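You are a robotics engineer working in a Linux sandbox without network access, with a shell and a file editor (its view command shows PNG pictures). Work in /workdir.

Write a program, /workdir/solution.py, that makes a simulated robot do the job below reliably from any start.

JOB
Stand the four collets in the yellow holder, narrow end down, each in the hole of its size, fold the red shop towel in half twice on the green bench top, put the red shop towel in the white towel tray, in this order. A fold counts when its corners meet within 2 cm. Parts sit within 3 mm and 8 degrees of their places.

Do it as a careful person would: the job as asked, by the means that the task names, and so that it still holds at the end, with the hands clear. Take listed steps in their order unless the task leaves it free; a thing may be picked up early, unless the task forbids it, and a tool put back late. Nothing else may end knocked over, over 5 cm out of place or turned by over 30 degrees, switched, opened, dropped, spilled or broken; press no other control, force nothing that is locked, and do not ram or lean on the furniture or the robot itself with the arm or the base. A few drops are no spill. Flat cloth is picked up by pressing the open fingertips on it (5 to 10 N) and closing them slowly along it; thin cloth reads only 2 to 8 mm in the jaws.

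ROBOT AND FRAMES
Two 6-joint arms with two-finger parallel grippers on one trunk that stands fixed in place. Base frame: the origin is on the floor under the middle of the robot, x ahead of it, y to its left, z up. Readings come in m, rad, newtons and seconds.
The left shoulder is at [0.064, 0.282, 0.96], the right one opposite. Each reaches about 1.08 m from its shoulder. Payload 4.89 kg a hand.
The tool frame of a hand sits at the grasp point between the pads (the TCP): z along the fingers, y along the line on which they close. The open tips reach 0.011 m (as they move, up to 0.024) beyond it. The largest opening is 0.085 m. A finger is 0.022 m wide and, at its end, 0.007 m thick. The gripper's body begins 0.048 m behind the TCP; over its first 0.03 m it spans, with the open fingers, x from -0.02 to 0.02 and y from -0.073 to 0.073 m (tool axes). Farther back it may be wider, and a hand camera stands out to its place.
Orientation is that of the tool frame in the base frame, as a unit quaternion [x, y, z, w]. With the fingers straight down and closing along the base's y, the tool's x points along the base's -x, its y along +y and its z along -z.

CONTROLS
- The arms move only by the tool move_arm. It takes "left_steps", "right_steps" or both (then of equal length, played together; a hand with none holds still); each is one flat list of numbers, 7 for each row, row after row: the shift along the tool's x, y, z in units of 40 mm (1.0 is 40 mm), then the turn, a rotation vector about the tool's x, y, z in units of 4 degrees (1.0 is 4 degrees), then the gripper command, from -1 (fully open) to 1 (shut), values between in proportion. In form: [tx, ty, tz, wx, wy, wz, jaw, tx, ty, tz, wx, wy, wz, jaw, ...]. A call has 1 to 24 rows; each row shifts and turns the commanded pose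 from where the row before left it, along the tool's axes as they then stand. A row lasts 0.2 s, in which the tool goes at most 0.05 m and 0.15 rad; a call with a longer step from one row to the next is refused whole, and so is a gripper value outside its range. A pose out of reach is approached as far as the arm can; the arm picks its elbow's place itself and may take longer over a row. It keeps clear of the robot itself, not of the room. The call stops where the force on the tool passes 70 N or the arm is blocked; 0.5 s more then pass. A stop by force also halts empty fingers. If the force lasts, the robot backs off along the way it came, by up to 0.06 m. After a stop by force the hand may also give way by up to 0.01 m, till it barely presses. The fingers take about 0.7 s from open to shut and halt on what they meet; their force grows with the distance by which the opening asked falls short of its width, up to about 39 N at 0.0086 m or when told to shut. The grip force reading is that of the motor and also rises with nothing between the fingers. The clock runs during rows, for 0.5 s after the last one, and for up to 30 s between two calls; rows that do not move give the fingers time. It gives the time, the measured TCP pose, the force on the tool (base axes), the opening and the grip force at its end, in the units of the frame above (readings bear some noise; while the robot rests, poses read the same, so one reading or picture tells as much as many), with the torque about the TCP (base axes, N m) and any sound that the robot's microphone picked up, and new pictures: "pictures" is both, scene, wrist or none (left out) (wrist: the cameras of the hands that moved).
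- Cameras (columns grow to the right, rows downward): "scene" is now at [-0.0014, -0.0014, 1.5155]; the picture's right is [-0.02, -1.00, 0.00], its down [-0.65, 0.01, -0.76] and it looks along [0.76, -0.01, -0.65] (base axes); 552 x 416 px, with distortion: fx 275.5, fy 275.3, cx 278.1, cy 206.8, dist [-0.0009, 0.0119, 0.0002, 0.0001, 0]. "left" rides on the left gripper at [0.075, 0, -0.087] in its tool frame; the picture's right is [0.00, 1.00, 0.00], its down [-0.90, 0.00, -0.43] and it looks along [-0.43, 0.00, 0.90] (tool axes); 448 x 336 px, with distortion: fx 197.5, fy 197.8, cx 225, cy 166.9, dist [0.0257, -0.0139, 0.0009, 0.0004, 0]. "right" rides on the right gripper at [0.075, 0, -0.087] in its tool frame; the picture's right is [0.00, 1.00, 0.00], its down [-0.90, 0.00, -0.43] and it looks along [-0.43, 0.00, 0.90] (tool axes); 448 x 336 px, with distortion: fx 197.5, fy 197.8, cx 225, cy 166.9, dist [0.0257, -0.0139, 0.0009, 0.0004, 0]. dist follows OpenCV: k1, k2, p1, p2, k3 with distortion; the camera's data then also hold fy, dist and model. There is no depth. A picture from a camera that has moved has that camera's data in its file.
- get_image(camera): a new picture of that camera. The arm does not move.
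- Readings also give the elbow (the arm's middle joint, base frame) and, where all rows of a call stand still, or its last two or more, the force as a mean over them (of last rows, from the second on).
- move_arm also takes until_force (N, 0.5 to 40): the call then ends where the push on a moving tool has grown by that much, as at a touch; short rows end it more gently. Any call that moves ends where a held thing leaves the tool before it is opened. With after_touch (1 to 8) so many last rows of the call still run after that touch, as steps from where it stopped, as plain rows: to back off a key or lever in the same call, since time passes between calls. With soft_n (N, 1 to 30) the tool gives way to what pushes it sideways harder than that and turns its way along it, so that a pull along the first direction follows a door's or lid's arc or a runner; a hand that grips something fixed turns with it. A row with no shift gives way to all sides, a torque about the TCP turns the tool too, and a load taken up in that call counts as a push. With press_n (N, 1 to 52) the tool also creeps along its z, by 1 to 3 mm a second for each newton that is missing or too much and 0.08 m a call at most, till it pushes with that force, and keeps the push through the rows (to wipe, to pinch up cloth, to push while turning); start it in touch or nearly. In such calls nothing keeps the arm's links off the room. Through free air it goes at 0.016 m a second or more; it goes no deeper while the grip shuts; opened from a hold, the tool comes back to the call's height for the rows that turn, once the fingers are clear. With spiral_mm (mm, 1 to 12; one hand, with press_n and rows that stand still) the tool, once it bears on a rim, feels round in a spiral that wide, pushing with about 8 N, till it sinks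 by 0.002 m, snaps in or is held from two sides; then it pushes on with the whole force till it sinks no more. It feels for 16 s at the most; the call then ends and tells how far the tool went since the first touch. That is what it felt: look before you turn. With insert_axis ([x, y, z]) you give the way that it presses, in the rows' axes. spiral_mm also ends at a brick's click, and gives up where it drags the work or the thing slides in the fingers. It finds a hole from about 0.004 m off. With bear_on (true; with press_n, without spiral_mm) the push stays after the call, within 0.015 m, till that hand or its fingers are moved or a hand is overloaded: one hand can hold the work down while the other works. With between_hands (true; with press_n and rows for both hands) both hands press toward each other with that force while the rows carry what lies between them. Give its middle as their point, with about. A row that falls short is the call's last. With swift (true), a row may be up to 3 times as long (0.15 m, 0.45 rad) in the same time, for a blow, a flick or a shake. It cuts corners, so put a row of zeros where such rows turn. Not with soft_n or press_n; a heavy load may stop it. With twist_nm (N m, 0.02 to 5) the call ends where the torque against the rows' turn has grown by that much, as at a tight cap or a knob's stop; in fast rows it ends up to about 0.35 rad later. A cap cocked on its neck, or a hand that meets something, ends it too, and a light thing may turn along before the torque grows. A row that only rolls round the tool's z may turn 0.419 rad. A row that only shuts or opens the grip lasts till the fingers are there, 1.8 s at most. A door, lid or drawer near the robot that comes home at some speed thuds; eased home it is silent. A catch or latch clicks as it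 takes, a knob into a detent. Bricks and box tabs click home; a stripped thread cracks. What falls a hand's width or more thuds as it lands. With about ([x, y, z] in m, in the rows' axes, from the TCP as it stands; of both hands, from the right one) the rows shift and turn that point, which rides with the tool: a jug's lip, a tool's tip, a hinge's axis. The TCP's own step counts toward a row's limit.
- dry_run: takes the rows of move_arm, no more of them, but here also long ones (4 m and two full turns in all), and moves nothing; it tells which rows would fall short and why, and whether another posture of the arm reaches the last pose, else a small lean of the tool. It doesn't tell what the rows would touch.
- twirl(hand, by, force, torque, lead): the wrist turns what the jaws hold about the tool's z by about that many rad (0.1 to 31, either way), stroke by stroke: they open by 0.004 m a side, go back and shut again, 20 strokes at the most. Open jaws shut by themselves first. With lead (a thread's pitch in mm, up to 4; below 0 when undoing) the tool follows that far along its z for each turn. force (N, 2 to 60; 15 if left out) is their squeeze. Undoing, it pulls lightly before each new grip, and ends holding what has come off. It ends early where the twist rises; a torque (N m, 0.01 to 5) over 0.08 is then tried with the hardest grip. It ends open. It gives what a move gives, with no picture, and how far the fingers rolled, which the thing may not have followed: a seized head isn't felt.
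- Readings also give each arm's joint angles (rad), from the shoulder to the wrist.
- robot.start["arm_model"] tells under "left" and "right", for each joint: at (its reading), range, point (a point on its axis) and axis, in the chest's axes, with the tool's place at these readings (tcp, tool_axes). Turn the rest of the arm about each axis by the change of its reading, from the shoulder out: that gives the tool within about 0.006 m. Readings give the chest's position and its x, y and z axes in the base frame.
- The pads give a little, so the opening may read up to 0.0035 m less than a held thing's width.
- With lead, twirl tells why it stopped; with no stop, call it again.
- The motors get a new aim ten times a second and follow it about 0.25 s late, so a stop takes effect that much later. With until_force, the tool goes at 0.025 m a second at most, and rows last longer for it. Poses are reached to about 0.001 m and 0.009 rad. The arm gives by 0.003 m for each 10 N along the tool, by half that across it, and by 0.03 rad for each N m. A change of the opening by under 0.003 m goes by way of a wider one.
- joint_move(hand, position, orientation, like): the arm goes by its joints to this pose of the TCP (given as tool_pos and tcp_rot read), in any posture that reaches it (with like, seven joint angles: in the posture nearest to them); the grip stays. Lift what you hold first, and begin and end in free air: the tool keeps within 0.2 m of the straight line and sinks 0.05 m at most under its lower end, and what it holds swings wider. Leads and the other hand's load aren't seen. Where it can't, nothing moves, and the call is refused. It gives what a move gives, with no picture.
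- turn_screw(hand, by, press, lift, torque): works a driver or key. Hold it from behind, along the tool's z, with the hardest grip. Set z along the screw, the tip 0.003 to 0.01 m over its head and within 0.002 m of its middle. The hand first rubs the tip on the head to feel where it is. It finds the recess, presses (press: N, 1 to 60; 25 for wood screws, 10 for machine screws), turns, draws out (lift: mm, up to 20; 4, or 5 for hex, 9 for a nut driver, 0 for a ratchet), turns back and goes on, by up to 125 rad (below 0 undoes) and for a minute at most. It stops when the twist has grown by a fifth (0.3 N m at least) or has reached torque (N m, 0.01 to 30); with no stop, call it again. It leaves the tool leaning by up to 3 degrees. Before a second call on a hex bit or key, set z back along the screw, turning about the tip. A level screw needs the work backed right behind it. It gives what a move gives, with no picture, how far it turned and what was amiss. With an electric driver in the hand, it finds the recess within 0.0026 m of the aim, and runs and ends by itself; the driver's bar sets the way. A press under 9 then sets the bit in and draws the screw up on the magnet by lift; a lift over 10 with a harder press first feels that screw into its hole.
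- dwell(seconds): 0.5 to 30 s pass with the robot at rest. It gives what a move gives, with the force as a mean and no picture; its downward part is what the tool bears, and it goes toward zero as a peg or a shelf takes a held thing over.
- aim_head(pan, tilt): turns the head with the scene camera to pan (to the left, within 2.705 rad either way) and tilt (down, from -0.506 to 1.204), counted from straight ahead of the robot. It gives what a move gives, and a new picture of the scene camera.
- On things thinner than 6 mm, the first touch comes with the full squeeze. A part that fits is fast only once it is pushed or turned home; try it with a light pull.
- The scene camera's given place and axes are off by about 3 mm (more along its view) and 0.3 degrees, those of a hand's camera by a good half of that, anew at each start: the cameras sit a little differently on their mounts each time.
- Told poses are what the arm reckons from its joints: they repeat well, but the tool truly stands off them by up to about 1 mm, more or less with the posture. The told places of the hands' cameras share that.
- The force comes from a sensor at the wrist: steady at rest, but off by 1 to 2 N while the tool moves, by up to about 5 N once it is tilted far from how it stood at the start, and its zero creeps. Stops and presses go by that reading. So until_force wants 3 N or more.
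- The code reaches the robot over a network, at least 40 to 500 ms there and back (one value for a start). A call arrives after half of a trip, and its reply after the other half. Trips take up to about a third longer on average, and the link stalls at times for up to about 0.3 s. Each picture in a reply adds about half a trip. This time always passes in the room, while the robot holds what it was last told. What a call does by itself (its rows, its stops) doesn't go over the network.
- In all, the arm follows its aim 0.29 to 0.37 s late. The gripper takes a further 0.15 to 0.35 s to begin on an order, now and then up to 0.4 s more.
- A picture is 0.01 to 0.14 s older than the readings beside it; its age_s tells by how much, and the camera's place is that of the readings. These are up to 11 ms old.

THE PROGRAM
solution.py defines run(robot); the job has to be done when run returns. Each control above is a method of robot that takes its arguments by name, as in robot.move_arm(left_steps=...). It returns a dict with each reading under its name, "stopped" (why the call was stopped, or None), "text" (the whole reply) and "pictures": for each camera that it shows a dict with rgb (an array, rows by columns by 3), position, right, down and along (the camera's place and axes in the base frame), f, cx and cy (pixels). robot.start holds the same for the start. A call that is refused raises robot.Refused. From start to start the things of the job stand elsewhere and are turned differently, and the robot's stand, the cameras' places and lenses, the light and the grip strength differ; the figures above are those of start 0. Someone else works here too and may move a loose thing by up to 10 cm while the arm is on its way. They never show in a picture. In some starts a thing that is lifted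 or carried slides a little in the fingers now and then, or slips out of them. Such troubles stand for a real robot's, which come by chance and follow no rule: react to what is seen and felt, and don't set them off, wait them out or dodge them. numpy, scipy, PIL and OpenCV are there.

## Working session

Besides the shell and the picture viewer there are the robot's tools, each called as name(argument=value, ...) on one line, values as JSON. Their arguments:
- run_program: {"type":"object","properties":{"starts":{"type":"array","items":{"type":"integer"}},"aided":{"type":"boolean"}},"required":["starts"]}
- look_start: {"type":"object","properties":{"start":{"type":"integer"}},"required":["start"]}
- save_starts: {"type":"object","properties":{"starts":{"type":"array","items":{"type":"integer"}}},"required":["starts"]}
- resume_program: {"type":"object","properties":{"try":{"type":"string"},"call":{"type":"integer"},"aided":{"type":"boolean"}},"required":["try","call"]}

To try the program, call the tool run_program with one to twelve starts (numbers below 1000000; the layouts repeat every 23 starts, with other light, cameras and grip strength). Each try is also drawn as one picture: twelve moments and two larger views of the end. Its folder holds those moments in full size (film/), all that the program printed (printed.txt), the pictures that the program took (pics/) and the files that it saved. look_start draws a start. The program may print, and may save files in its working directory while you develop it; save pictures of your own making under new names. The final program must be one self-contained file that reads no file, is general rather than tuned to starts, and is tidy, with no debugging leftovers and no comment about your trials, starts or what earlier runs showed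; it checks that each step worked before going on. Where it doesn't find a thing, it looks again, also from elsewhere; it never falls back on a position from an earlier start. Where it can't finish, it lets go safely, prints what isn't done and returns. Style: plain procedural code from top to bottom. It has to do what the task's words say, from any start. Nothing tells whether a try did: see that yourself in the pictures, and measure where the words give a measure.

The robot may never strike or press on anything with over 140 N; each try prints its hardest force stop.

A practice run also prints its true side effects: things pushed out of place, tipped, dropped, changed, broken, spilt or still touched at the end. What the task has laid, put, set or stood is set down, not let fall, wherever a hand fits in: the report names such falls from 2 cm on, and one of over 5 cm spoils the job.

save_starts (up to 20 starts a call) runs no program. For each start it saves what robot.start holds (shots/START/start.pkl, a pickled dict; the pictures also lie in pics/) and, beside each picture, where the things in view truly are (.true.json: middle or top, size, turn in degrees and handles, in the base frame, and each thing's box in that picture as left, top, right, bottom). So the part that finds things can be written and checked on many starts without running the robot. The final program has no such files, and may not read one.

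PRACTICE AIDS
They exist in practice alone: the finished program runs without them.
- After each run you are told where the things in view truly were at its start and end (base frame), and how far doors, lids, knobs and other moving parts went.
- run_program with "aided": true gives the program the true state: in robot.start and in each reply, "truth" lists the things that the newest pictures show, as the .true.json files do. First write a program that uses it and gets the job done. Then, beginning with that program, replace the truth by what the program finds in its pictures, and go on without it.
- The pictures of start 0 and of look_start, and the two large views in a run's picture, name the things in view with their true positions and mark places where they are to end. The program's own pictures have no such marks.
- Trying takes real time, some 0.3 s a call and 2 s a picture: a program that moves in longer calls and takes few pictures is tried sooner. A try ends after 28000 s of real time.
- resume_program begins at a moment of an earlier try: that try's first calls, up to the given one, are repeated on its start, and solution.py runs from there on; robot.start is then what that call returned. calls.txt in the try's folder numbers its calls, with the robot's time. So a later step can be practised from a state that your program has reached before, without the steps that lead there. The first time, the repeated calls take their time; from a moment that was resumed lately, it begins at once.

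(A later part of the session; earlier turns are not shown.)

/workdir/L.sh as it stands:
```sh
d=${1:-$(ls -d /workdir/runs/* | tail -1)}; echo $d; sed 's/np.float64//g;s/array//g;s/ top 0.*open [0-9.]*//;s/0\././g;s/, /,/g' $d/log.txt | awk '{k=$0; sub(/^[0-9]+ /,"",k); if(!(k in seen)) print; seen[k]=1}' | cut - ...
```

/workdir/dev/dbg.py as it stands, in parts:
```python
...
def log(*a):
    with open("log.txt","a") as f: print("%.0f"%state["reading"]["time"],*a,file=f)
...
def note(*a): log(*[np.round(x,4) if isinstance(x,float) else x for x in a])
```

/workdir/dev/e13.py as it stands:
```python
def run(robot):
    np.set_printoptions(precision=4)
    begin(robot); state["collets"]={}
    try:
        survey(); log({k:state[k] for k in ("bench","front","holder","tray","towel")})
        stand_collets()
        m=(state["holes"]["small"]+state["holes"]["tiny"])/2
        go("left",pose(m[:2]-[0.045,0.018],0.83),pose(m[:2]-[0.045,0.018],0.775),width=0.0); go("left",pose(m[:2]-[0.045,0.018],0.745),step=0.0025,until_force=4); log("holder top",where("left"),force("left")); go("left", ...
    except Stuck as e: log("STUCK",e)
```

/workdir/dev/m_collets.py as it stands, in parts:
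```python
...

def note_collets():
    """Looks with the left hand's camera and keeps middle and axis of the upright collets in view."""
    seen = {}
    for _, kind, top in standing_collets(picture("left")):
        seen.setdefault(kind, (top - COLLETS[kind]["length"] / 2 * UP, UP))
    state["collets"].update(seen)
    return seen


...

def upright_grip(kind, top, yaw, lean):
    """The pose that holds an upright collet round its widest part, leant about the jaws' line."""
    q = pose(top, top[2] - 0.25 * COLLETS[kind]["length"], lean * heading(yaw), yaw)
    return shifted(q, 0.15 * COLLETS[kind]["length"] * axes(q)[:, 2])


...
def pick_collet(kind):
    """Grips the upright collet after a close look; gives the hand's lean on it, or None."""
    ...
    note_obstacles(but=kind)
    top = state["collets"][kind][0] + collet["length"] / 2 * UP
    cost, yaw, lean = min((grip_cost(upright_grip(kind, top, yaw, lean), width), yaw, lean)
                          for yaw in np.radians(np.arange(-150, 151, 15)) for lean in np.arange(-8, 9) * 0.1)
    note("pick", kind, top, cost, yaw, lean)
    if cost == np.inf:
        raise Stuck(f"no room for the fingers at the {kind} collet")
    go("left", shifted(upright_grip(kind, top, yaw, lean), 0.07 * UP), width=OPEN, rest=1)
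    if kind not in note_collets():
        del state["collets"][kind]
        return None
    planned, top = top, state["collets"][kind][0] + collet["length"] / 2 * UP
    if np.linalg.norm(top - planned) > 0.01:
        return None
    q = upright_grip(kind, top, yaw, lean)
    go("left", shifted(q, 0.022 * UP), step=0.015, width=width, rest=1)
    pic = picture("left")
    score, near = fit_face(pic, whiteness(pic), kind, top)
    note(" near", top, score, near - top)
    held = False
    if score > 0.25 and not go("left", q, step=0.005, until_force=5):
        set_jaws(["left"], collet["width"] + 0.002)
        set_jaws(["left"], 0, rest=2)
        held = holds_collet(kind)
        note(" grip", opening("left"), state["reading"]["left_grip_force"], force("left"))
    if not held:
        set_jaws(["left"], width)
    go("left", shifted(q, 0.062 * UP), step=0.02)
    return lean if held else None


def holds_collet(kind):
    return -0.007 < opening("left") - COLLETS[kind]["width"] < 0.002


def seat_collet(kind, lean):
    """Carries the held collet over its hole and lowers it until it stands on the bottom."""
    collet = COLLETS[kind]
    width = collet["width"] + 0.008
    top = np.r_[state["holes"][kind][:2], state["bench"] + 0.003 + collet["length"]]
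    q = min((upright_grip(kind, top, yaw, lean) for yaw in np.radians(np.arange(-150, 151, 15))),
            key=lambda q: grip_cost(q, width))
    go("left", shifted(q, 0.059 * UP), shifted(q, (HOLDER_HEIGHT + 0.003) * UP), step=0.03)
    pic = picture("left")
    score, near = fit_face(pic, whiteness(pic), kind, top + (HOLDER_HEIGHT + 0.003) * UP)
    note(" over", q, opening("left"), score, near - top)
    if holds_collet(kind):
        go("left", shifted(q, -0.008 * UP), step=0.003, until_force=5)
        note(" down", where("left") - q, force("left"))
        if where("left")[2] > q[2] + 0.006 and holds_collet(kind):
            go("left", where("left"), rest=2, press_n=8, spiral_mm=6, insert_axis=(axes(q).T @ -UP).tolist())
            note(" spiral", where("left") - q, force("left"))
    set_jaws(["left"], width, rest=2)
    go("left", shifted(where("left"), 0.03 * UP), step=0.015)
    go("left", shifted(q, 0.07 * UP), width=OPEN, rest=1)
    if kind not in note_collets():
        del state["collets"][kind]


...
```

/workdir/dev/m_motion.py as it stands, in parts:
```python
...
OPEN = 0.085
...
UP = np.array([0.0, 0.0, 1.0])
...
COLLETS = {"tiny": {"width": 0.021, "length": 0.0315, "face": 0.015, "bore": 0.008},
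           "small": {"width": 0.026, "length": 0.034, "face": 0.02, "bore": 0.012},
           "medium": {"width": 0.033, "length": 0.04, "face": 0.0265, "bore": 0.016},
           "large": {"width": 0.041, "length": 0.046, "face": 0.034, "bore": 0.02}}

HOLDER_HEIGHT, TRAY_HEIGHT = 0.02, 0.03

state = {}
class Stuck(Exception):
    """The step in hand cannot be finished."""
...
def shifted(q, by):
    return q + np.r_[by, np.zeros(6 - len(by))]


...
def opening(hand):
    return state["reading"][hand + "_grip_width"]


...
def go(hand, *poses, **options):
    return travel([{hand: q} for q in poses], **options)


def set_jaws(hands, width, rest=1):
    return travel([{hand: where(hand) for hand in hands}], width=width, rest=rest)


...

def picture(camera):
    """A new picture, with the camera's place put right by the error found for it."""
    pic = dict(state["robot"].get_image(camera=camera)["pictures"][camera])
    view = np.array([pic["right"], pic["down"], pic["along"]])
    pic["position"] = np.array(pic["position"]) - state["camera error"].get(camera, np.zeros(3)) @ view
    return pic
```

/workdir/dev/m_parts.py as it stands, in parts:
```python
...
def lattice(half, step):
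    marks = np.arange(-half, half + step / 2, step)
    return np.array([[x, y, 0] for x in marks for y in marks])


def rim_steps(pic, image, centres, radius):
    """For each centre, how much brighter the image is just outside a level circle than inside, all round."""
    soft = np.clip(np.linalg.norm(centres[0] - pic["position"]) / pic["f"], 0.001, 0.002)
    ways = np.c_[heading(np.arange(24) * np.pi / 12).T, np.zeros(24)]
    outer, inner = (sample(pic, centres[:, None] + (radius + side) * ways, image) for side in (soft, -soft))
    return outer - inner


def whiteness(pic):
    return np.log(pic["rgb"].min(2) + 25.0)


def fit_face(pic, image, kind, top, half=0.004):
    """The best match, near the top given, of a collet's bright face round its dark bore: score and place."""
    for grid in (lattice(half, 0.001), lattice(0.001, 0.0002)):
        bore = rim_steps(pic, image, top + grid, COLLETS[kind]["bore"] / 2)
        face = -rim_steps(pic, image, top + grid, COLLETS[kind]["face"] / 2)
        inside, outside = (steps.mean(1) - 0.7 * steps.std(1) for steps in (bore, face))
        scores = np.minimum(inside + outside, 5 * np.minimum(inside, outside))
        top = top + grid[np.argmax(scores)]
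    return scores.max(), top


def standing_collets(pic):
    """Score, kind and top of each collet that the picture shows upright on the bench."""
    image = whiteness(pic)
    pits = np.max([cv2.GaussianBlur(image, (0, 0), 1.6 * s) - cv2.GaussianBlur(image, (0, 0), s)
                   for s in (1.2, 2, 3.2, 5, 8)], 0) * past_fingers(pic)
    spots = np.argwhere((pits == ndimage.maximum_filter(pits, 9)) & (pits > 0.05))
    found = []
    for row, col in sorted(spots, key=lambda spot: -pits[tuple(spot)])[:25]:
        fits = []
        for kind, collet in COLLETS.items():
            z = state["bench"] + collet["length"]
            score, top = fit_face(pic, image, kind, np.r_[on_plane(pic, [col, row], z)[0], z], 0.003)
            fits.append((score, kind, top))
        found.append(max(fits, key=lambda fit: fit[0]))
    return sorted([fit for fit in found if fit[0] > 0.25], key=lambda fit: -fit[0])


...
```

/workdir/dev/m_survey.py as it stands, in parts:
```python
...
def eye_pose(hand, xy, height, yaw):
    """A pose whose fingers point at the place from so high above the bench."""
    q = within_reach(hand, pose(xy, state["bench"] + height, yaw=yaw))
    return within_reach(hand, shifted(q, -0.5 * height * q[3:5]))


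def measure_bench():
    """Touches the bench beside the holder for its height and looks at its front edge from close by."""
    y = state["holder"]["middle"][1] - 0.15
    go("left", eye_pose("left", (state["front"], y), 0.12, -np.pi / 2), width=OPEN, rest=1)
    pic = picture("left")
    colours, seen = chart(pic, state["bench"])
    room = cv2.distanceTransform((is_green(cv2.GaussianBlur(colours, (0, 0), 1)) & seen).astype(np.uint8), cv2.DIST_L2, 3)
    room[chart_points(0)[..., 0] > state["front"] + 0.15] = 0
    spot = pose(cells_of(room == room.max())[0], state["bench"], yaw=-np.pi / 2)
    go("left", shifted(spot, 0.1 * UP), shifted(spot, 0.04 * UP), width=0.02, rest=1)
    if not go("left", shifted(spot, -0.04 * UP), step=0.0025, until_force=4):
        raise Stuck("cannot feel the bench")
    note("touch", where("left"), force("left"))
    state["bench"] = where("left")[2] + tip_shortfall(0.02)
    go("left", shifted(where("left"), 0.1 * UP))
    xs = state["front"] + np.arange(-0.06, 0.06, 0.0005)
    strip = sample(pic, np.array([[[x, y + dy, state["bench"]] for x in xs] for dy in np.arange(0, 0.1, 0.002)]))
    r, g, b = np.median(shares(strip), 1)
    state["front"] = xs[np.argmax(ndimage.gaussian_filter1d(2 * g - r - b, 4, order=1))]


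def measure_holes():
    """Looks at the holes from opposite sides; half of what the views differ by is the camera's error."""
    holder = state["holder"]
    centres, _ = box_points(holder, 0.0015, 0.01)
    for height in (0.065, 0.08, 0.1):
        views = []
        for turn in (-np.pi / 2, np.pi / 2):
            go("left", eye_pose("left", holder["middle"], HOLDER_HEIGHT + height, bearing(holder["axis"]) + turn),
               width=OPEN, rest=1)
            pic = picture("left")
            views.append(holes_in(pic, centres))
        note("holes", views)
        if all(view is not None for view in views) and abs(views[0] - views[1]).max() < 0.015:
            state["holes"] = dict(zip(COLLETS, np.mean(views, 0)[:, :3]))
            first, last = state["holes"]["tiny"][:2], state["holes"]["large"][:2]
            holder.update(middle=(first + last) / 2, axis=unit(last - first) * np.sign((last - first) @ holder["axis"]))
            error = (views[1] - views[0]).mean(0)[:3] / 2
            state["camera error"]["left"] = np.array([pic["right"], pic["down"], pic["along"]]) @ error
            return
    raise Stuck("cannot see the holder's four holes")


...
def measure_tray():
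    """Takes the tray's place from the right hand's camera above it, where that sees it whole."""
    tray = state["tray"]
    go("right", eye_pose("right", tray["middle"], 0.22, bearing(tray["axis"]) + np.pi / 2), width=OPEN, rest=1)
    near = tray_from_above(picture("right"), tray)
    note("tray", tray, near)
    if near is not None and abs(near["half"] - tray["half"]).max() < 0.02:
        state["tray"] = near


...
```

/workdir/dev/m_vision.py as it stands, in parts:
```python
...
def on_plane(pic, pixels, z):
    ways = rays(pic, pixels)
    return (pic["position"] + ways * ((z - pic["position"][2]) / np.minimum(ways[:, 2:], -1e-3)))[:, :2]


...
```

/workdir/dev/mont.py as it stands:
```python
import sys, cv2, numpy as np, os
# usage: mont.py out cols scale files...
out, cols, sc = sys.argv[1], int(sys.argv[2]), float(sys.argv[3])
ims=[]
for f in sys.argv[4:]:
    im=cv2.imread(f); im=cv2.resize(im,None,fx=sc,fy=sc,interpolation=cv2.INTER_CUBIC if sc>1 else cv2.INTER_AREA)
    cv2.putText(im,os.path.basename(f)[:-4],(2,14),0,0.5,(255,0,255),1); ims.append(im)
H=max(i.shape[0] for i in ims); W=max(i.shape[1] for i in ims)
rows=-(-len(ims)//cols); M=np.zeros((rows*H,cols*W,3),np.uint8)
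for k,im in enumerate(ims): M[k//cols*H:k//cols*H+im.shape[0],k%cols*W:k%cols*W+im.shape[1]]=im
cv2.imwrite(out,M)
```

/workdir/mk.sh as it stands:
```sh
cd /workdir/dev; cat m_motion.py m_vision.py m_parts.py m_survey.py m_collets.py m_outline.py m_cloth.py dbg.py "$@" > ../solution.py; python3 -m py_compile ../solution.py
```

View /workdir/v/a.png

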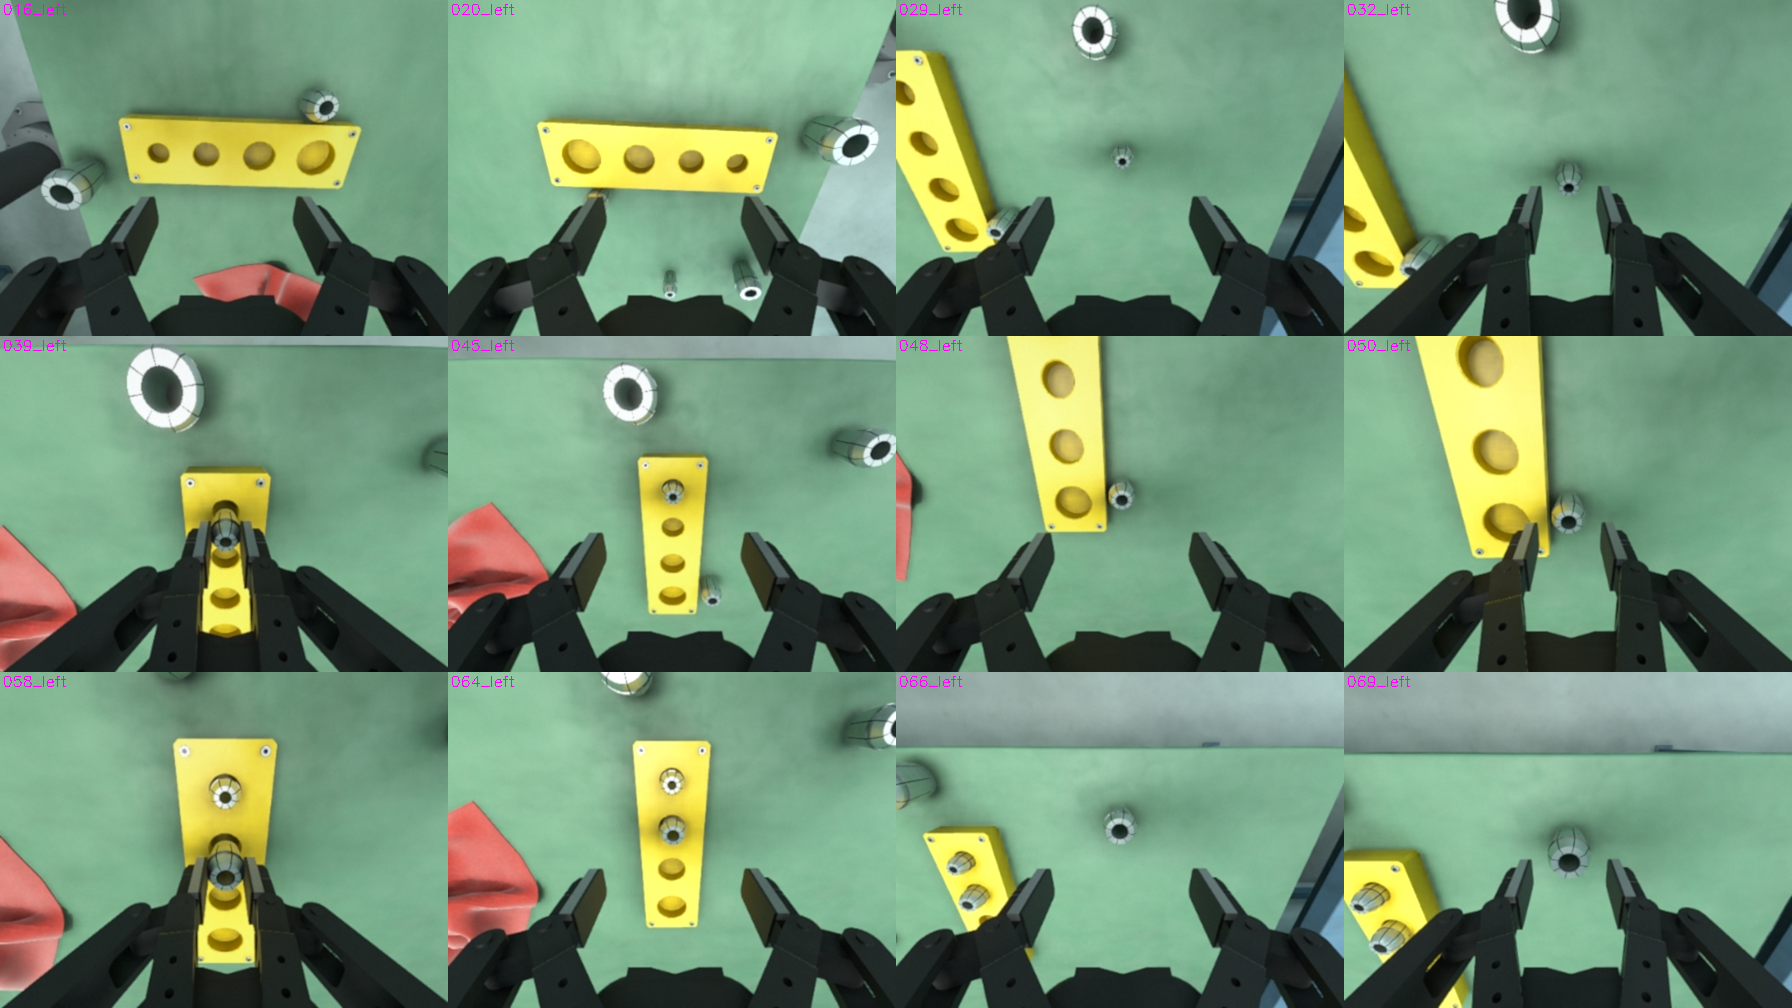

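```bash
cd /workdir; python3 - <<'E'
s=open('dev/m_parts.py').read()
a=s.index('def fit_face'); b=s.index('def standing_collets')
s=s[:a]+'''def fit_face(pic, kind, top, half=0.003, bright=True):
    """Score and place of the best match, near the top given, of a collet's dark bore and its bright face."""
    image = whiteness(pic)
    for grid in (lattice(half, 0.001), lattice(0.001, 0.0002)):
        bore = rim_steps(pic, image, top + grid, COLLETS[kind]["bore"] / 2)
        face = -rim_steps(pic, image, top + grid, COLLETS[kind]["face"] / 2)
        inside, outside = (steps.mean(1) - 0.7 * steps.std(1) for steps in (bore, face))
        scores = np.minimum(inside + outside, 5 * np.minimum(inside, outside)) if bright else inside
        top = top + grid[np.argmax(scores)]
    return scores.max(), top


def bore_near(pic, kind, top, half):
    """Where the collet's bore is, or None. Right under the hand its face mirrors the hand and is not bright."""
    score, found = fit_face(pic, kind, top, half, bright=False)
    note(" bore", kind, float(score), found - top)
    return found if score > 0.25 else None


'''+s[b:]
s=s.replace("fit_face(pic, image, kind, np.r_[on_plane(pic, [col, row], z)[0], z], 0.003)","fit_face(pic, kind, np.r_[on_plane(pic, [col, row], z)[0], z])")
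s=s.replace('''    return np.log(pic["rgb"].min(2) + 25.0)''','''    if "whiteness" not in pic:
        pic["whiteness"] = np.log(pic["rgb"].min(2) + np.float32(25))
    return pic["whiteness"]''')
open('dev/m_parts.py','w').write(s)
s=open('dev/m_collets.py').read()
a=s.index('def note_collets'); b=s.index('def upright_grip')
s=s[:a]+'''def note_upright(kind, top):
    state["collets"][kind] = (top - COLLETS[kind]["length"] / 2 * UP, UP)


def search_collets(kinds):
    """Sweeps the left hand's camera over the bench round the holder until the collets named are seen."""
    missing = set(kinds)
    for offset in ((0.03, 0.14), (0.03, -0.02), (0.03, 0.28), (0.18, 0.1), (-0.1, 0.1), (0.03, -0.16), (0.18, 0.28)):
        go("left", eye_pose("left", state["holder"]["middle"] + offset, 0.2, -np.pi / 2), width=OPEN, rest=1)
        for _, kind, top in standing_collets(picture("left")):
            if kind in missing:
                note_upright(kind, top)
                missing.remove(kind)
        if not missing:
            break
    return not missing


def seat_top(kind):
    return np.r_[state["holes"][kind][:2], state["bench"] + HOLE_FLOOR + COLLETS[kind]["length"]]


def is_seated(pic, kind):
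    top = bore_near(pic, kind, seat_top(kind), 0.005)
    return top is not None and np.linalg.norm(top - seat_top(kind)) < 0.004


'''+s[b:]
a=s.index('    if kind not in note_collets():\n        del state["collets"][kind]\n        return None'); b=s.index('        set_jaws(["left"], collet["width"] + 0.002)')
s=s[:a]+'''    top = bore_near(picture("left"), kind, top, 0.012)
    if top is None:
        return None
    q = upright_grip(kind, top, yaw, lean)
    go("left", shifted(q, 0.022 * UP), step=0.015, width=width, rest=1)
    held = False
    if bore_near(picture("left"), kind, top, 0.003) is not None and not go("left", q, step=0.005, until_force=5):
'''+s[b:]
s=s.replace('''    top = np.r_[state["holes"][kind][:2], state["bench"] + 0.003 + collet["length"]]
    q = min((upright_grip(kind, top,''','''    q = min((upright_grip(kind, seat_top(kind),''')
a=s.index('    pic = picture("left")\n    score, near = fit_face(pic, whiteness(pic), kind, top + (HOL'); b=s.index('    if holds_collet(kind):\n        go("left", shifted(q, -0.008')
s=s[:a]+s[b:]
a=s.index('    if kind not in note_collets():')
s=s[:a]+'''    return is_seated(picture("left"), kind)


def stand_collets():
    measure_holes()
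    search_collets(COLLETS)
    waiting = list(COLLETS)
    for _ in range(16):
        kind = waiting[0]
        if kind not in state["collets"] and not search_collets([kind]):
            raise Stuck(f"cannot find the {kind} collet")
        lean = pick_collet(kind)
        del state["collets"][kind]
        if lean is not None and seat_collet(kind, lean):
            note_upright(kind, seat_top(kind))
            waiting.remove(kind)
        if not waiting:
            go("left", eye_pose("left", state["holder"]["middle"], 0.12, -np.pi / 2), rest=1)
            pic = picture("left")
            waiting = [kind for kind in COLLETS if not is_seated(pic, kind)]
        if not waiting:
            return
    raise Stuck("the collets do not stay in their holes")
'''
open('dev/m_collets.py','w').write(s)
s=open('dev/m_motion.py').read()
s=s.replace("HOLDER_HEIGHT, TRAY_HEIGHT = 0.02, 0.03","HOLDER_HEIGHT, HOLE_FLOOR, TRAY_HEIGHT = 0.018, 0.006, 0.03")
open('dev/m_motion.py','w').write(s)
s=open('dev/m_survey.py').read()
s=s.replace('note("holes", views)','note("holes", [v is not None and (v[0, :2], v[3, :2]) for v in views])').replace('note("tray", tray, near)','note("tray", near and (near["middle"], near["half"]))')
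open('dev/m_survey.py','w').write(s)
E
sed -i 's/for k in ("bench","front","holder","tray","towel")/for k in ("bench","front")/; s/\[0.045,0.018\]/[0.04,0.018]/g' dev/e13.py; sh mk.sh e13.py
```

```text
(no output)
```

run_program(starts=[6,3,12,19,22,9], aided=true)

```text
start 6: the program ran to its end; ended at 109 s after 67 calls; force stops 0; side effects: none; picture: runs/028_start6/film.png
truly, at the start (base frame, m): large collet middle [0.862, 0.478, 0.763], turned 27.0 degrees; medium collet middle [1.032, 0.371, 0.76], turned -126.0 degrees; small collet middle [0.884, 0.402, 0.757], turned -5.0 degrees; tiny collet middle [0.652, 0.474, 0.756], turned 75.0 degrees; red shop towel middle [0.865, 0.14, 0.757], its own corners [[0.844, 0.086, 0.741], [0.946, 0.037, 0.776], [0.953, 0.147, 0.741], [0.765, 0.281, 0.741]], 30% lying open; green bench top top [0.97, 0.05, 0.74], turned -90.0 degrees; white towel tray top [0.812, -0.343, 0.744], turned -85.0 degrees; white towel tray middle [0.812, -0.343, 0.755], turned -85.0 degrees
truly, at the end (base frame, m): large collet middle [0.862, 0.478, 0.763], turned 27.0 degrees; medium collet middle [1.032, 0.371, 0.76], turned -126.0 degrees; small collet middle [0.854, 0.379, 0.772], turned -73.0 degrees; tiny collet middle [0.722, 0.349, 0.762], turned 75.0 degrees; red shop towel middle [0.865, 0.14, 0.757], its own corners [[0.844, 0.086, 0.741], [0.946, 0.037, 0.776], [0.953, 0.147, 0.741], [0.765, 0.281, 0.741]], 30% lying open; green bench top top [0.97, 0.05, 0.74], turned -90.0 degrees; white towel tray top [0.812, -0.343, 0.744], turned -85.0 degrees

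start 3: the program ran to its end; ended at 140 s after 82 calls; force stops 0; side effects: none; picture: runs/028_start3/film.png
truly, at the start (base frame, m): large collet middle [0.64, 0.268, 0.763], turned 144.0 degrees; medium collet middle [0.68, 0.47, 0.76], turned 31.0 degrees; small collet middle [0.866, 0.35, 0.757], turned 71.0 degrees; tiny collet middle [0.781, 0.49, 0.756], turned -66.0 degrees; red shop towel middle [0.887, 0.006, 0.758], its own corners [[0.89, -0.04, 0.741], [1.006, -0.044, 0.776], [1.001, 0.052, 0.741], [0.746, 0.094, 0.741]], 30% lying open; green bench top top [0.97, 0.0, 0.74], turned -90.0 degrees; white towel tray top [0.853, -0.293, 0.744], turned -106.0 degrees
truly, at the end (base frame, m): large collet middle [0.875, 0.301, 0.769], turned 144.0 degrees; medium collet middle [0.82, 0.3, 0.766], turned 50.0 degrees; small collet middle [0.769, 0.301, 0.763], turned 75.0 degrees; tiny collet middle [0.723, 0.301, 0.762], turned -66.0 degrees; red shop towel middle [0.887, 0.006, 0.758], its own corners [[0.89, -0.04, 0.741], [1.006, -0.044, 0.776], [1.001, 0.052, 0.741], [0.746, 0.094, 0.741]], 30% lying open; green bench top top [0.97, 0.0, 0.74], turned -90.0 degrees; white towel tray top [0.853, -0.293, 0.744], turned -106.0 degrees

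start 12: the program ran to its end; ended at 129 s after 79 calls; force stops 0; side effects: none; picture: runs/028_start12/film.png
truly, at the start (base frame, m): large collet middle [0.751, 0.486, 0.763], turned -48.0 degrees; medium collet middle [0.882, 0.31, 0.76], turned -160.0 degrees; small collet middle [0.829, 0.375, 0.757], turned -20.0 degrees; red shop towel middle [0.869, 0.034, 0.758], its own corners [[0.85, -0.016, 0.741], [0.944, -0.085, 0.775], [0.957, 0.022, 0.741], [0.748, 0.162, 0.741]], 27% lying open; green bench top top [0.97, -0.05, 0.74], turned -90.0 degrees; white towel tray top [0.938, -0.407, 0.744], turned -108.0 degrees
truly, at the end (base frame, m): large collet middle [0.876, 0.25, 0.769], turned -47.0 degrees; medium collet middle [0.819, 0.25, 0.766], turned -161.0 degrees; small collet middle [0.768, 0.25, 0.763], turned -20.0 degrees; tiny collet middle [0.723, 0.25, 0.762], turned -33.0 degrees; red shop towel middle [0.869, 0.035, 0.758], its own corners [[0.85, -0.016, 0.741], [0.944, -0.085, 0.775], [0.957, 0.02, 0.741], [0.752, 0.168, 0.741]], 27% lying open; green bench top top [0.97, -0.05, 0.74], turned -90.0 degrees; white towel tray top [0.938, -0.407, 0.744], turned -108.0 degrees

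start 19: the program ran to its end; ended at 158 s after 79 calls; force stops 0; side effects: none; picture: runs/028_start19/film.png
truly, at the start (base frame, m): large collet middle [0.978, 0.42, 0.763], turned -88.0 degrees; medium collet middle [0.668, 0.466, 0.76], turned -99.0 degrees; small collet middle [0.754, 0.388, 0.757], turned -158.0 degrees; tiny collet middle [0.965, 0.369, 0.756], turned 79.0 degrees; red shop towel middle [0.897, -0.038, 0.757], its own corners [[0.889, -0.089, 0.741], [1.0, -0.121, 0.776], [0.992, -0.047, 0.741], [0.811, 0.114, 0.741]], 29% lying open; white towel tray top [0.929, -0.308, 0.744], turned -95.0 degrees
truly, at the end (base frame, m): large collet middle [0.876, 0.301, 0.769], turned -88.0 degrees; medium collet middle [0.82, 0.301, 0.766], turned -99.0 degrees; small collet middle [0.769, 0.301, 0.763], turned -158.0 degrees; tiny collet middle [0.722, 0.301, 0.762], turned 33.0 degrees; red shop towel middle [0.897, -0.038, 0.757], its own corners [[0.889, -0.089, 0.741], [1.0, -0.121, 0.776], [0.992, -0.047, 0.741], [0.811, 0.114, 0.741]], 29% lying open; green bench top top [0.97, 0.0, 0.74], turned -90.0 degrees; white towel tray top [0.929, -0.308, 0.744], turned -95.0 degrees

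start 22: the program ran to its end; ended at 158 s after 82 calls; force stops 0; side effects: none; picture: runs/028_start22/film.png
truly, at the start (base frame, m): large collet middle [0.685, 0.308, 0.763], turned -104.0 degrees; medium collet middle [0.917, 0.392, 0.76], turned 59.0 degrees; small collet middle [0.947, 0.224, 0.757], turned 111.0 degrees; tiny collet middle [0.797, 0.383, 0.756], turned 39.0 degrees; red shop towel middle [0.818, -0.013, 0.757], its own corners [[0.808, -0.067, 0.741], [0.925, -0.065, 0.775], [0.918, 0.037, 0.741], [0.679, 0.053, 0.741]], 31% lying open; green bench top top [0.97, -0.05, 0.74], turned -90.0 degrees; white towel tray top [0.912, -0.377, 0.744], turned -98.0 degrees
truly, at the end (base frame, m): large collet middle [0.877, 0.25, 0.769], turned -104.0 degrees; medium collet middle [0.821, 0.25, 0.766], turned 59.0 degrees; small collet middle [0.769, 0.251, 0.763], turned 110.0 degrees; tiny collet middle [0.722, 0.25, 0.762], turned 40.0 degrees; red shop towel middle [0.818, -0.013, 0.757], its own corners [[0.808, -0.067, 0.741], [0.925, -0.065, 0.775], [0.918, 0.037, 0.741], [0.679, 0.053, 0.741]], 31% lying open; green bench top top [0.97, -0.05, 0.74], turned -90.0 degrees; white towel tray top [0.912, -0.377, 0.744], turned -98.0 degrees

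start 9: the program ran to its end; ended at 130 s after 81 calls; force stops 0; side effects: none; picture: runs/028_start9/film.png
truly, at the start (base frame, m): large collet middle [0.827, 0.424, 0.763], turned 132.0 degrees; medium collet middle [0.733, 0.582, 0.76], turned -113.0 degrees; small collet middle [0.661, 0.385, 0.757], turned 69.0 degrees; tiny collet middle [0.981, 0.372, 0.756], turned 125.0 degrees; red shop towel middle [0.878, 0.044, 0.757], its own corners [[0.86, -0.007, 0.741], [0.94, -0.068, 0.753], [0.976, 0.08, 0.741], [0.827, 0.178, 0.741]], 33% lying open; green bench top top [0.97, 0.05, 0.74], turned -90.0 degrees; white towel tray top [0.851, -0.362, 0.744], turned -84.0 degrees
truly, at the end (base frame, m): large collet middle [0.875, 0.349, 0.769], turned 133.0 degrees; medium collet middle [0.82, 0.349, 0.766], turned -113.0 degrees; small collet middle [0.768, 0.349, 0.763], turned 84.0 degrees; tiny collet middle [0.723, 0.35, 0.762], turned 125.0 degrees; red shop towel middle [0.878, 0.044, 0.757], its own corners [[0.86, -0.007, 0.741], [0.94, -0.068, 0.753], [0.976, 0.08, 0.741], [0.827, 0.178, 0.741]], 33% lying open; white towel tray top [0.851, -0.362, 0.744], turned -84.0 degrees
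```

```bash
cd /workdir; sh L.sh runs/028_start6 330 | tail -14; grep -h "holder top" runs/028*/log.txt; grep -h " bore" runs/028*/log.txt | awk '{print $4}' | sort -n | head -12 | tr '\n' ' '; grep -h "!!" runs/028*/log.txt | cut -c1-300; python3 dev/mont.py v/a.png 4 1 $(ls runs/028_start6/pics/*left.png | tail -10 | head -4)
```

```text
42  bore tiny -.0054 [ .0028 -.0002  .    ]
48 pick tiny [.7204 .4415 .7724] .0 .0 .0
52  bore tiny .6834 [-.0002 -.0006  .    ]
54  bore tiny .8422 [.0002 .0004 .    ]
59  grip .02 2.6 [-.1 -.6  . ]
65  down [ .0005  .0002 -.0002  .      .006  -.004 ] [-.1 -.7  .2]
70  bore tiny .6398 [-.0004 -.0002  .    ]
70 pick small [.8838 .4038 .7749] .9051 .0 .0
72  bore small .6726 [ .0006 -.0014  .    ]
74  bore small .8046 [.0004 .0006 .    ]
80  grip .0255 2.2 [-.1  .3  .2]
83   !! stopped in row 7 (left hand): the held thing left the tool; the commanded pose is now the measured one {'left': (.0035540206032988854)} [([.7685,.3508,.7918,.006 ,.    ,.002 ]),([ .549 ,-.5491, 1.0508,-.0005,-.0028, 1.201 ])] gap .793 time: 83.3 left_tool_pos: [.7684,.3508,.8158] left_tcp_rot: [-.001,1.0,.0,.003] left_wr
88  bore small .0388 [.0014 .005  .    ]
109 STUCK cannot find the small collet
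128 holder top [ 0.7052  0.2322  0.7606 -0.004  -0.002  -0.002 ] [0.  0.2 0.7]
156 holder top [0.7058 0.2828 0.7601 0.002  0.     0.    ] [-0.6 -0.9  0.3]
157 holder top [ 0.7035  0.2322  0.76    0.004  -0.002   0.004 ] [0.3 0.1 0.9]
139 holder top [ 0.7065  0.2824  0.76    0.     -0.002   0.004 ] [-0.5 -0.8  0.5]
129 holder top [0.7056 0.3311 0.7599 0.     0.     0.002 ] [-0.8 -0.5  0.4]
-0.0054 0.0388 0.5353 0.5417 0.5551 0.5738 0.5923 0.6224 0.6398 0.6553 0.6726 0.6754 83   !! stopped in row 7 (left hand): the held thing left the tool; the commanded pose is now the measured one {'left': np.float64(0.0035540206032988854)} [array([0.7685, 0.3508, 0.7918, 0.006 , 0.    , 0.002 ]), array([ 0.549 , -0.5491,  1.0508, -0.0005, -0.0028,  1.201 ])] gap 0.793 time: 83.3 lef
```

View /workdir/v/a.png

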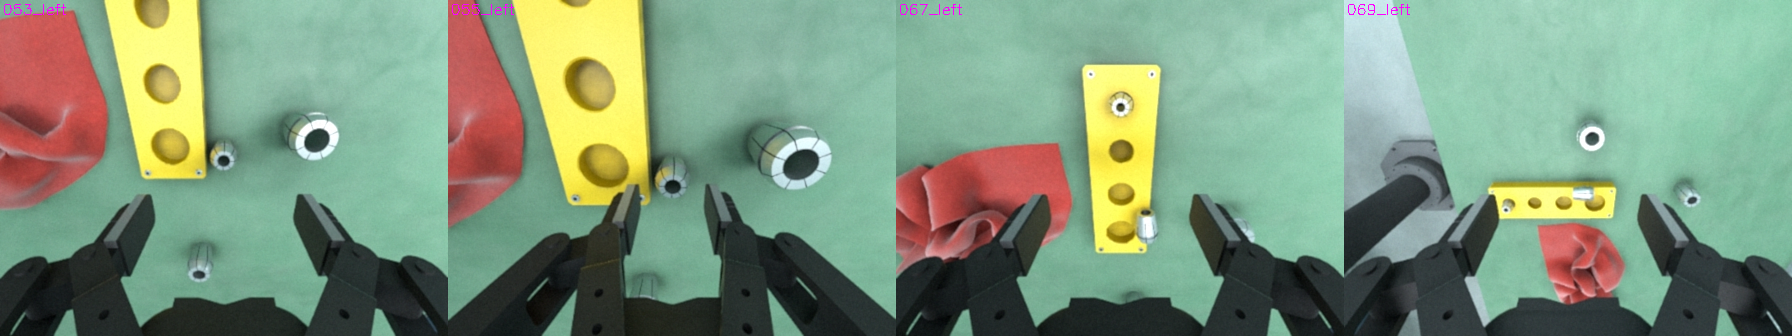

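```bash
cd /workdir; python3 - <<'E'
s=open('dev/m_motion.py').read()
s=s.replace("0.018, 0.006, 0.03","0.02, 0.006, 0.03")
s=s.replace('''def picture(camera):''','''def squeeze(hands):
    """Shuts the jaws and waits until their force has built up."""
    set_jaws(hands, 0, rest=2)
    for _ in range(8):
        if all(state["reading"][hand + "_grip_force"] > 15 or opening(hand) < 0.0004 for hand in hands):
            break
        note("  wait", [(opening(hand), state["reading"][hand + "_grip_force"]) for hand in hands])
        set_jaws(hands, 0)


def picture(camera):''')
open('dev/m_motion.py','w').write(s)
s=open('dev/m_collets.py').read()
s=s.replace('''set_jaws(["left"], 0, rest=2)''','''squeeze(["left"])''')
open('dev/m_collets.py','w').write(s)
s=open('dev/e13.py').read()
s='\n'.join(l for l in s.split('\n') if 'm=(' not in l and 'holder top' not in l)
open('dev/e13.py','w').write(s)
E
sh mk.sh e13.py; grep -h " grip" runs/028*/log.txt | awk '{printf "%s/%s ", $3,$4}'
```

```text
0.0208/23.1 0.0253/22.7 0.0323/22.5 0.04/23.2 0.0204/45.0 0.0256/45.1 0.0324/45.7 0.0408/44.8 0.0204/38.3 0.0252/38.7 0.0326/39.0 0.0394/38.5 0.0205/43.8 0.0248/44.2 0.0328/43.8 0.0407/44.2 0.02/20.6 0.0255/20.2 0.0204/35.7 0.0256/35.6 0.0324/36.3 0.04/35.6 
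```

run_program(starts=[6,0,1,2,4,5,7,8], aided=true)

```text
start 6: the program ran to its end; ended at 127 s after 77 calls; force stops 0; side effects: none; picture: runs/029_start6/film.png
truly, at the start (base frame, m): large collet middle [0.862, 0.478, 0.763], turned 27.0 degrees; medium collet middle [1.032, 0.371, 0.76], turned -126.0 degrees; small collet middle [0.884, 0.402, 0.757], turned -5.0 degrees; tiny collet middle [0.652, 0.474, 0.756], turned 75.0 degrees; red shop towel middle [0.865, 0.14, 0.757], its own corners [[0.844, 0.086, 0.741], [0.946, 0.037, 0.776], [0.953, 0.147, 0.741], [0.765, 0.281, 0.741]], 30% lying open; green bench top top [0.97, 0.05, 0.74], turned -90.0 degrees; white towel tray top [0.812, -0.343, 0.744], turned -85.0 degrees; white towel tray middle [0.812, -0.343, 0.755], turned -85.0 degrees
truly, at the end (base frame, m): large collet middle [0.875, 0.349, 0.769], turned 26.0 degrees; medium collet middle [0.819, 0.35, 0.766], turned -127.0 degrees; small collet middle [0.768, 0.349, 0.763], turned -5.0 degrees; tiny collet middle [0.722, 0.35, 0.762], turned 76.0 degrees; red shop towel middle [0.865, 0.14, 0.757], its own corners [[0.844, 0.086, 0.741], [0.946, 0.037, 0.776], [0.953, 0.147, 0.741], [0.765, 0.281, 0.741]], 30% lying open; green bench top top [0.97, 0.05, 0.74], turned -90.0 degrees; white towel tray top [0.812, -0.343, 0.744], turned -85.0 degrees

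start 0: the program ran to its end; ended at 80 s after 47 calls; force stops 0; side effects: none; picture: runs/029_start0/film.png
truly, at the start (base frame, m): large collet middle [0.672, 0.079, 0.763], turned 126.0 degrees; medium collet middle [0.766, 0.313, 0.76], turned 34.0 degrees; small collet middle [0.831, 0.218, 0.757], turned -157.0 degrees; tiny collet middle [0.978, 0.296, 0.756], turned 134.0 degrees; red shop towel middle [0.849, -0.184, 0.755], its own corners [[0.825, -0.226, 0.741], [0.932, -0.284, 0.773], [0.964, -0.197, 0.741], [0.773, -0.032, 0.741]], 32% lying open; green bench top top [0.97, -0.15, 0.74], turned -90.0 degrees
truly, at the end (base frame, m): large collet middle [0.672, 0.079, 0.763], turned 126.0 degrees; medium collet middle [0.766, 0.313, 0.76], turned 34.0 degrees; small collet middle [0.831, 0.218, 0.757], turned -157.0 degrees; tiny collet middle [0.835, 0.344, 0.75], turned 86.0 degrees; red shop towel middle [0.849, -0.184, 0.755], its own corners [[0.825, -0.226, 0.741], [0.932, -0.284, 0.773], [0.964, -0.197, 0.741], [0.773, -0.032, 0.741]], 32% lying open; green bench top top [0.97, -0.15, 0.74], turned -90.0 degrees; white towel tray top [0.87, -0.479, 0.744], turned -59.0 degrees

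start 1: the program ran to its end; ended at 142 s after 87 calls; force stops 0; side effects: none; picture: runs/029_start1/film.png
truly, at the start (base frame, m): large collet middle [0.742, 0.373, 0.763], turned -153.0 degrees; medium collet middle [0.937, 0.158, 0.76], turned -174.0 degrees; small collet middle [0.744, 0.462, 0.757], turned -78.0 degrees; tiny collet middle [0.67, 0.219, 0.756], turned 106.0 degrees; red shop towel middle [0.872, -0.086, 0.76], its own corners [[0.856, -0.143, 0.741], [0.96, -0.179, 0.777], [0.938, -0.047, 0.741], [0.765, 0.034, 0.741]], 29% lying open; green bench top top [0.97, -0.05, 0.74], turned -90.0 degrees; white towel tray top [0.913, -0.442, 0.744], turned -68.0 degrees
truly, at the end (base frame, m): large collet middle [0.875, 0.25, 0.769], turned -153.0 degrees; medium collet middle [0.82, 0.25, 0.766], turned -173.0 degrees; small collet middle [0.768, 0.25, 0.763], turned -78.0 degrees; tiny collet middle [0.722, 0.249, 0.762], turned 76.0 degrees; red shop towel middle [0.872, -0.086, 0.76], its own corners [[0.856, -0.143, 0.741], [0.96, -0.179, 0.777], [0.938, -0.047, 0.741], [0.765, 0.034, 0.741]], 29% lying open; green bench top top [0.97, -0.05, 0.74], turned -90.0 degrees; white towel tray top [0.913, -0.442, 0.744], turned -68.0 degrees

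start 2: the program ran to its end; ended at 152 s after 87 calls; force stops 0; side effects: none; picture: runs/029_start2/film.png
truly, at the start (base frame, m): large collet middle [0.735, 0.329, 0.763], turned 173.0 degrees; medium collet middle [0.792, 0.28, 0.76], turned 0.0 degrees; small collet middle [0.981, 0.243, 0.757], turned 69.0 degrees; tiny collet middle [0.68, 0.241, 0.756], turned 36.0 degrees; red shop towel middle [0.838, -0.085, 0.759], its own corners [[0.827, -0.133, 0.741], [0.937, -0.163, 0.776], [0.943, -0.059, 0.741], [0.713, 0.004, 0.741]], 29% lying open; green bench top top [0.97, -0.1, 0.74], turned -90.0 degrees; white towel tray top [0.914, -0.459, 0.744], turned -72.0 degrees
truly, at the end (base frame, m): large collet middle [0.875, 0.2, 0.769], turned 171.0 degrees; medium collet middle [0.819, 0.2, 0.766], turned 45.0 degrees; small collet middle [0.768, 0.2, 0.763], turned 70.0 degrees; tiny collet middle [0.723, 0.2, 0.762], turned -41.0 degrees; red shop towel middle [0.838, -0.085, 0.759], its own corners [[0.827, -0.133, 0.741], [0.937, -0.163, 0.776], [0.943, -0.059, 0.741], [0.713, 0.004, 0.741]], 29% lying open; green bench top top [0.97, -0.1, 0.74], turned -90.0 degrees; white towel tray top [0.914, -0.459, 0.744], turned -72.0 degrees

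start 4: the program ran to its end; ended at 237 s after 146 calls; force stops 0; side effects: none; picture: runs/029_start4/film.png
truly, at the start (base frame, m): large collet middle [0.953, 0.338, 0.763], turned 123.0 degrees; medium collet middle [0.664, 0.223, 0.76], turned 87.0 degrees; small collet middle [0.686, 0.345, 0.757], turned -26.0 degrees; tiny collet middle [0.783, 0.457, 0.756], turned -26.0 degrees; red shop towel middle [0.886, 0.016, 0.758], its own corners [[0.871, -0.033, 0.741], [1.0, -0.047, 0.776], [0.964, 0.003, 0.741], [0.779, 0.109, 0.741]], 29% lying open; green bench top top [0.97, -0.05, 0.74], turned -90.0 degrees; white towel tray top [0.869, -0.45, 0.744], turned -85.0 degrees
truly, at the end (base frame, m): large collet middle [0.877, 0.242, 0.774], turned -150.0 degrees; medium collet middle [0.82, 0.251, 0.766], turned 75.0 degrees; small collet middle [0.767, 0.25, 0.763], turned -29.0 degrees; tiny collet middle [0.722, 0.251, 0.762], turned -25.0 degrees; red shop towel middle [0.886, 0.016, 0.758], its own corners [[0.871, -0.033, 0.741], [1.0, -0.047, 0.776], [0.964, 0.003, 0.741], [0.779, 0.109, 0.741]], 29% lying open; green bench top top [0.97, -0.05, 0.74], turned -90.0 degrees; white towel tray top [0.869, -0.45, 0.744], turned -85.0 degrees

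start 5: the program ran to its end; ended at 141 s after 77 calls; force stops 0; side effects: none; picture: runs/029_start5/film.png
truly, at the start (base frame, m): large collet middle [0.929, 0.417, 0.763], turned 61.0 degrees; medium collet middle [0.966, 0.35, 0.76], turned 91.0 degrees; small collet middle [0.701, 0.311, 0.757], turned -153.0 degrees; tiny collet middle [0.849, 0.327, 0.756], turned -30.0 degrees; red shop towel middle [0.947, 0.004, 0.76], its own corners [[0.93, -0.048, 0.741], [1.032, -0.095, 0.777], [0.982, -0.041, 0.769], [0.861, 0.135, 0.741]], 25% lying open; green bench top top [0.97, -0.05, 0.74], turned -90.0 degrees; white towel tray top [0.783, -0.327, 0.744], turned -92.0 degrees; white towel tray middle [0.783, -0.327, 0.755], turned -92.0 degrees
truly, at the end (base frame, m): large collet middle [0.875, 0.25, 0.769], turned 61.0 degrees; medium collet middle [0.819, 0.25, 0.766], turned 90.0 degrees; small collet middle [0.768, 0.25, 0.763], turned -63.0 degrees; tiny collet middle [0.723, 0.25, 0.762], turned -30.0 degrees; red shop towel middle [0.947, 0.004, 0.76], its own corners [[0.93, -0.048, 0.741], [1.032, -0.095, 0.777], [0.982, -0.041, 0.769], [0.861, 0.135, 0.741]], 25% lying open; green bench top top [0.97, -0.05, 0.74], turned -90.0 degrees; white towel tray top [0.783, -0.327, 0.744], turned -92.0 degrees

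start 7: the program ran to its end; ended at 146 s after 79 calls; force stops 0; side effects: none; picture: runs/029_start7/film.png
truly, at the start (base frame, m): large collet middle [0.839, 0.341, 0.763], turned -156.0 degrees; medium collet middle [0.758, 0.455, 0.76], turned 174.0 degrees; small collet middle [0.936, 0.439, 0.757], turned -10.0 degrees; tiny collet middle [0.648, 0.172, 0.756], turned -96.0 degrees; red shop towel middle [0.866, -0.076, 0.758], its own corners [[0.829, -0.118, 0.741], [0.923, -0.192, 0.776], [0.961, -0.076, 0.741], [0.785, 0.058, 0.741]], 29% lying open; green bench top top [0.97, -0.05, 0.74], turned -90.0 degrees; white towel tray top [0.909, -0.429, 0.744], turned -109.0 degrees
truly, at the end (base frame, m): large collet middle [0.875, 0.25, 0.769], turned -157.0 degrees; medium collet middle [0.819, 0.251, 0.766], turned 174.0 degrees; small collet middle [0.769, 0.251, 0.763], turned -55.0 degrees; tiny collet middle [0.722, 0.251, 0.762], turned -156.0 degrees; red shop towel middle [0.866, -0.076, 0.758], its own corners [[0.829, -0.118, 0.741], [0.923, -0.192, 0.776], [0.961, -0.076, 0.741], [0.785, 0.058, 0.741]], 29% lying open; green bench top top [0.97, -0.05, 0.74], turned -90.0 degrees; white towel tray top [0.909, -0.429, 0.744], turned -109.0 degrees

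start 8: the program ran to its end; ended at 145 s after 76 calls; force stops 0; side effects: none; picture: runs/029_start8/film.png
truly, at the start (base frame, m): large collet middle [0.677, 0.367, 0.763], turned 39.0 degrees; medium collet middle [0.729, 0.215, 0.76], turned 24.0 degrees; small collet middle [0.808, 0.223, 0.757], turned 10.0 degrees; tiny collet middle [0.957, 0.249, 0.756], turned -8.0 degrees; red shop towel middle [0.945, -0.097, 0.758], its own corners [[0.952, -0.149, 0.741], [1.063, -0.152, 0.776], [0.997, -0.083, 0.741], [0.791, -0.042, 0.741]], 27% lying open; white towel tray top [0.787, -0.479, 0.744], turned -90.0 degrees
truly, at the end (base frame, m): large collet middle [0.875, 0.15, 0.769], turned 40.0 degrees; medium collet middle [0.819, 0.15, 0.766], turned 84.0 degrees; small collet middle [0.768, 0.15, 0.763], turned 55.0 degrees; tiny collet middle [0.956, 0.248, 0.756], turned -12.0 degrees; red shop towel middle [0.945, -0.097, 0.758], its own corners [[0.952, -0.149, 0.741], [1.063, -0.152, 0.776], [0.997, -0.083, 0.741], [0.791, -0.042, 0.741]], 27% lying open; green bench top top [0.97, -0.15, 0.74], turned -90.0 degrees; white towel tray top [0.787, -0.479, 0.744], turned -90.0 degrees; white towel tray middle [0.787, -0.479, 0.755], turned -90.0 degrees
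```

```bash
cd /workdir; grep "wait\|!!\|spiral\|STUCK" runs/029*/log.txt | cut -c6-150; grep -h " down" runs/029*/log.txt | tr -d '[]' | awk '{printf "%s ", $5*1000}'; grep -c pick runs/029*/log.txt | tr '\n' ' '
```

```text
029_start0/log.txt:54   !! stopped in row 9 (left hand): the held thing left the tool; the commanded pose is now the measured one {'left': np.flo
029_start0/log.txt:80 STUCK cannot find the tiny collet
029_start4/log.txt:125   !! stopped in row 6 (left hand): the held thing left the tool; the commanded pose is now the measured one {'left': np.fl
029_start4/log.txt:167  spiral [-0.0023 -0.001   0.0126 -0.008  -0.01   -0.002 ] [-2.9 -3.7  5.8]
029_start4/log.txt:212   !! stopped in row 4 (left hand): the held thing left the tool; the commanded pose is now the measured one {'left': np.fl
029_start4/log.txt:236 STUCK cannot find the large collet
029_start8/log.txt:58   !! stopped in row 1 (left hand): the held thing left the tool; the commanded pose is now the measured one {'left': np.flo
0.1 0.2 -0.4 -0.1 -0.1 0.2 0 0.4 0.4 0.4 -0.2 10.8 -0.5 0 0.5 -0.1 0.4 0.5 -0.2 -0.7 0.5 -0.7 0.7 0.1 -0.3 -0.4 0.2 0.2 runs/029_start0/log.txt:1 runs/029_start1/log.txt:5 runs/029_start2/log.txt:5 runs/029_start4/log.txt:8 runs/029_start5/log.txt:4 runs/029_start6/log.txt:4 runs/029_start7/log.txt:4 runs/029_start8/log.txt:4 
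```

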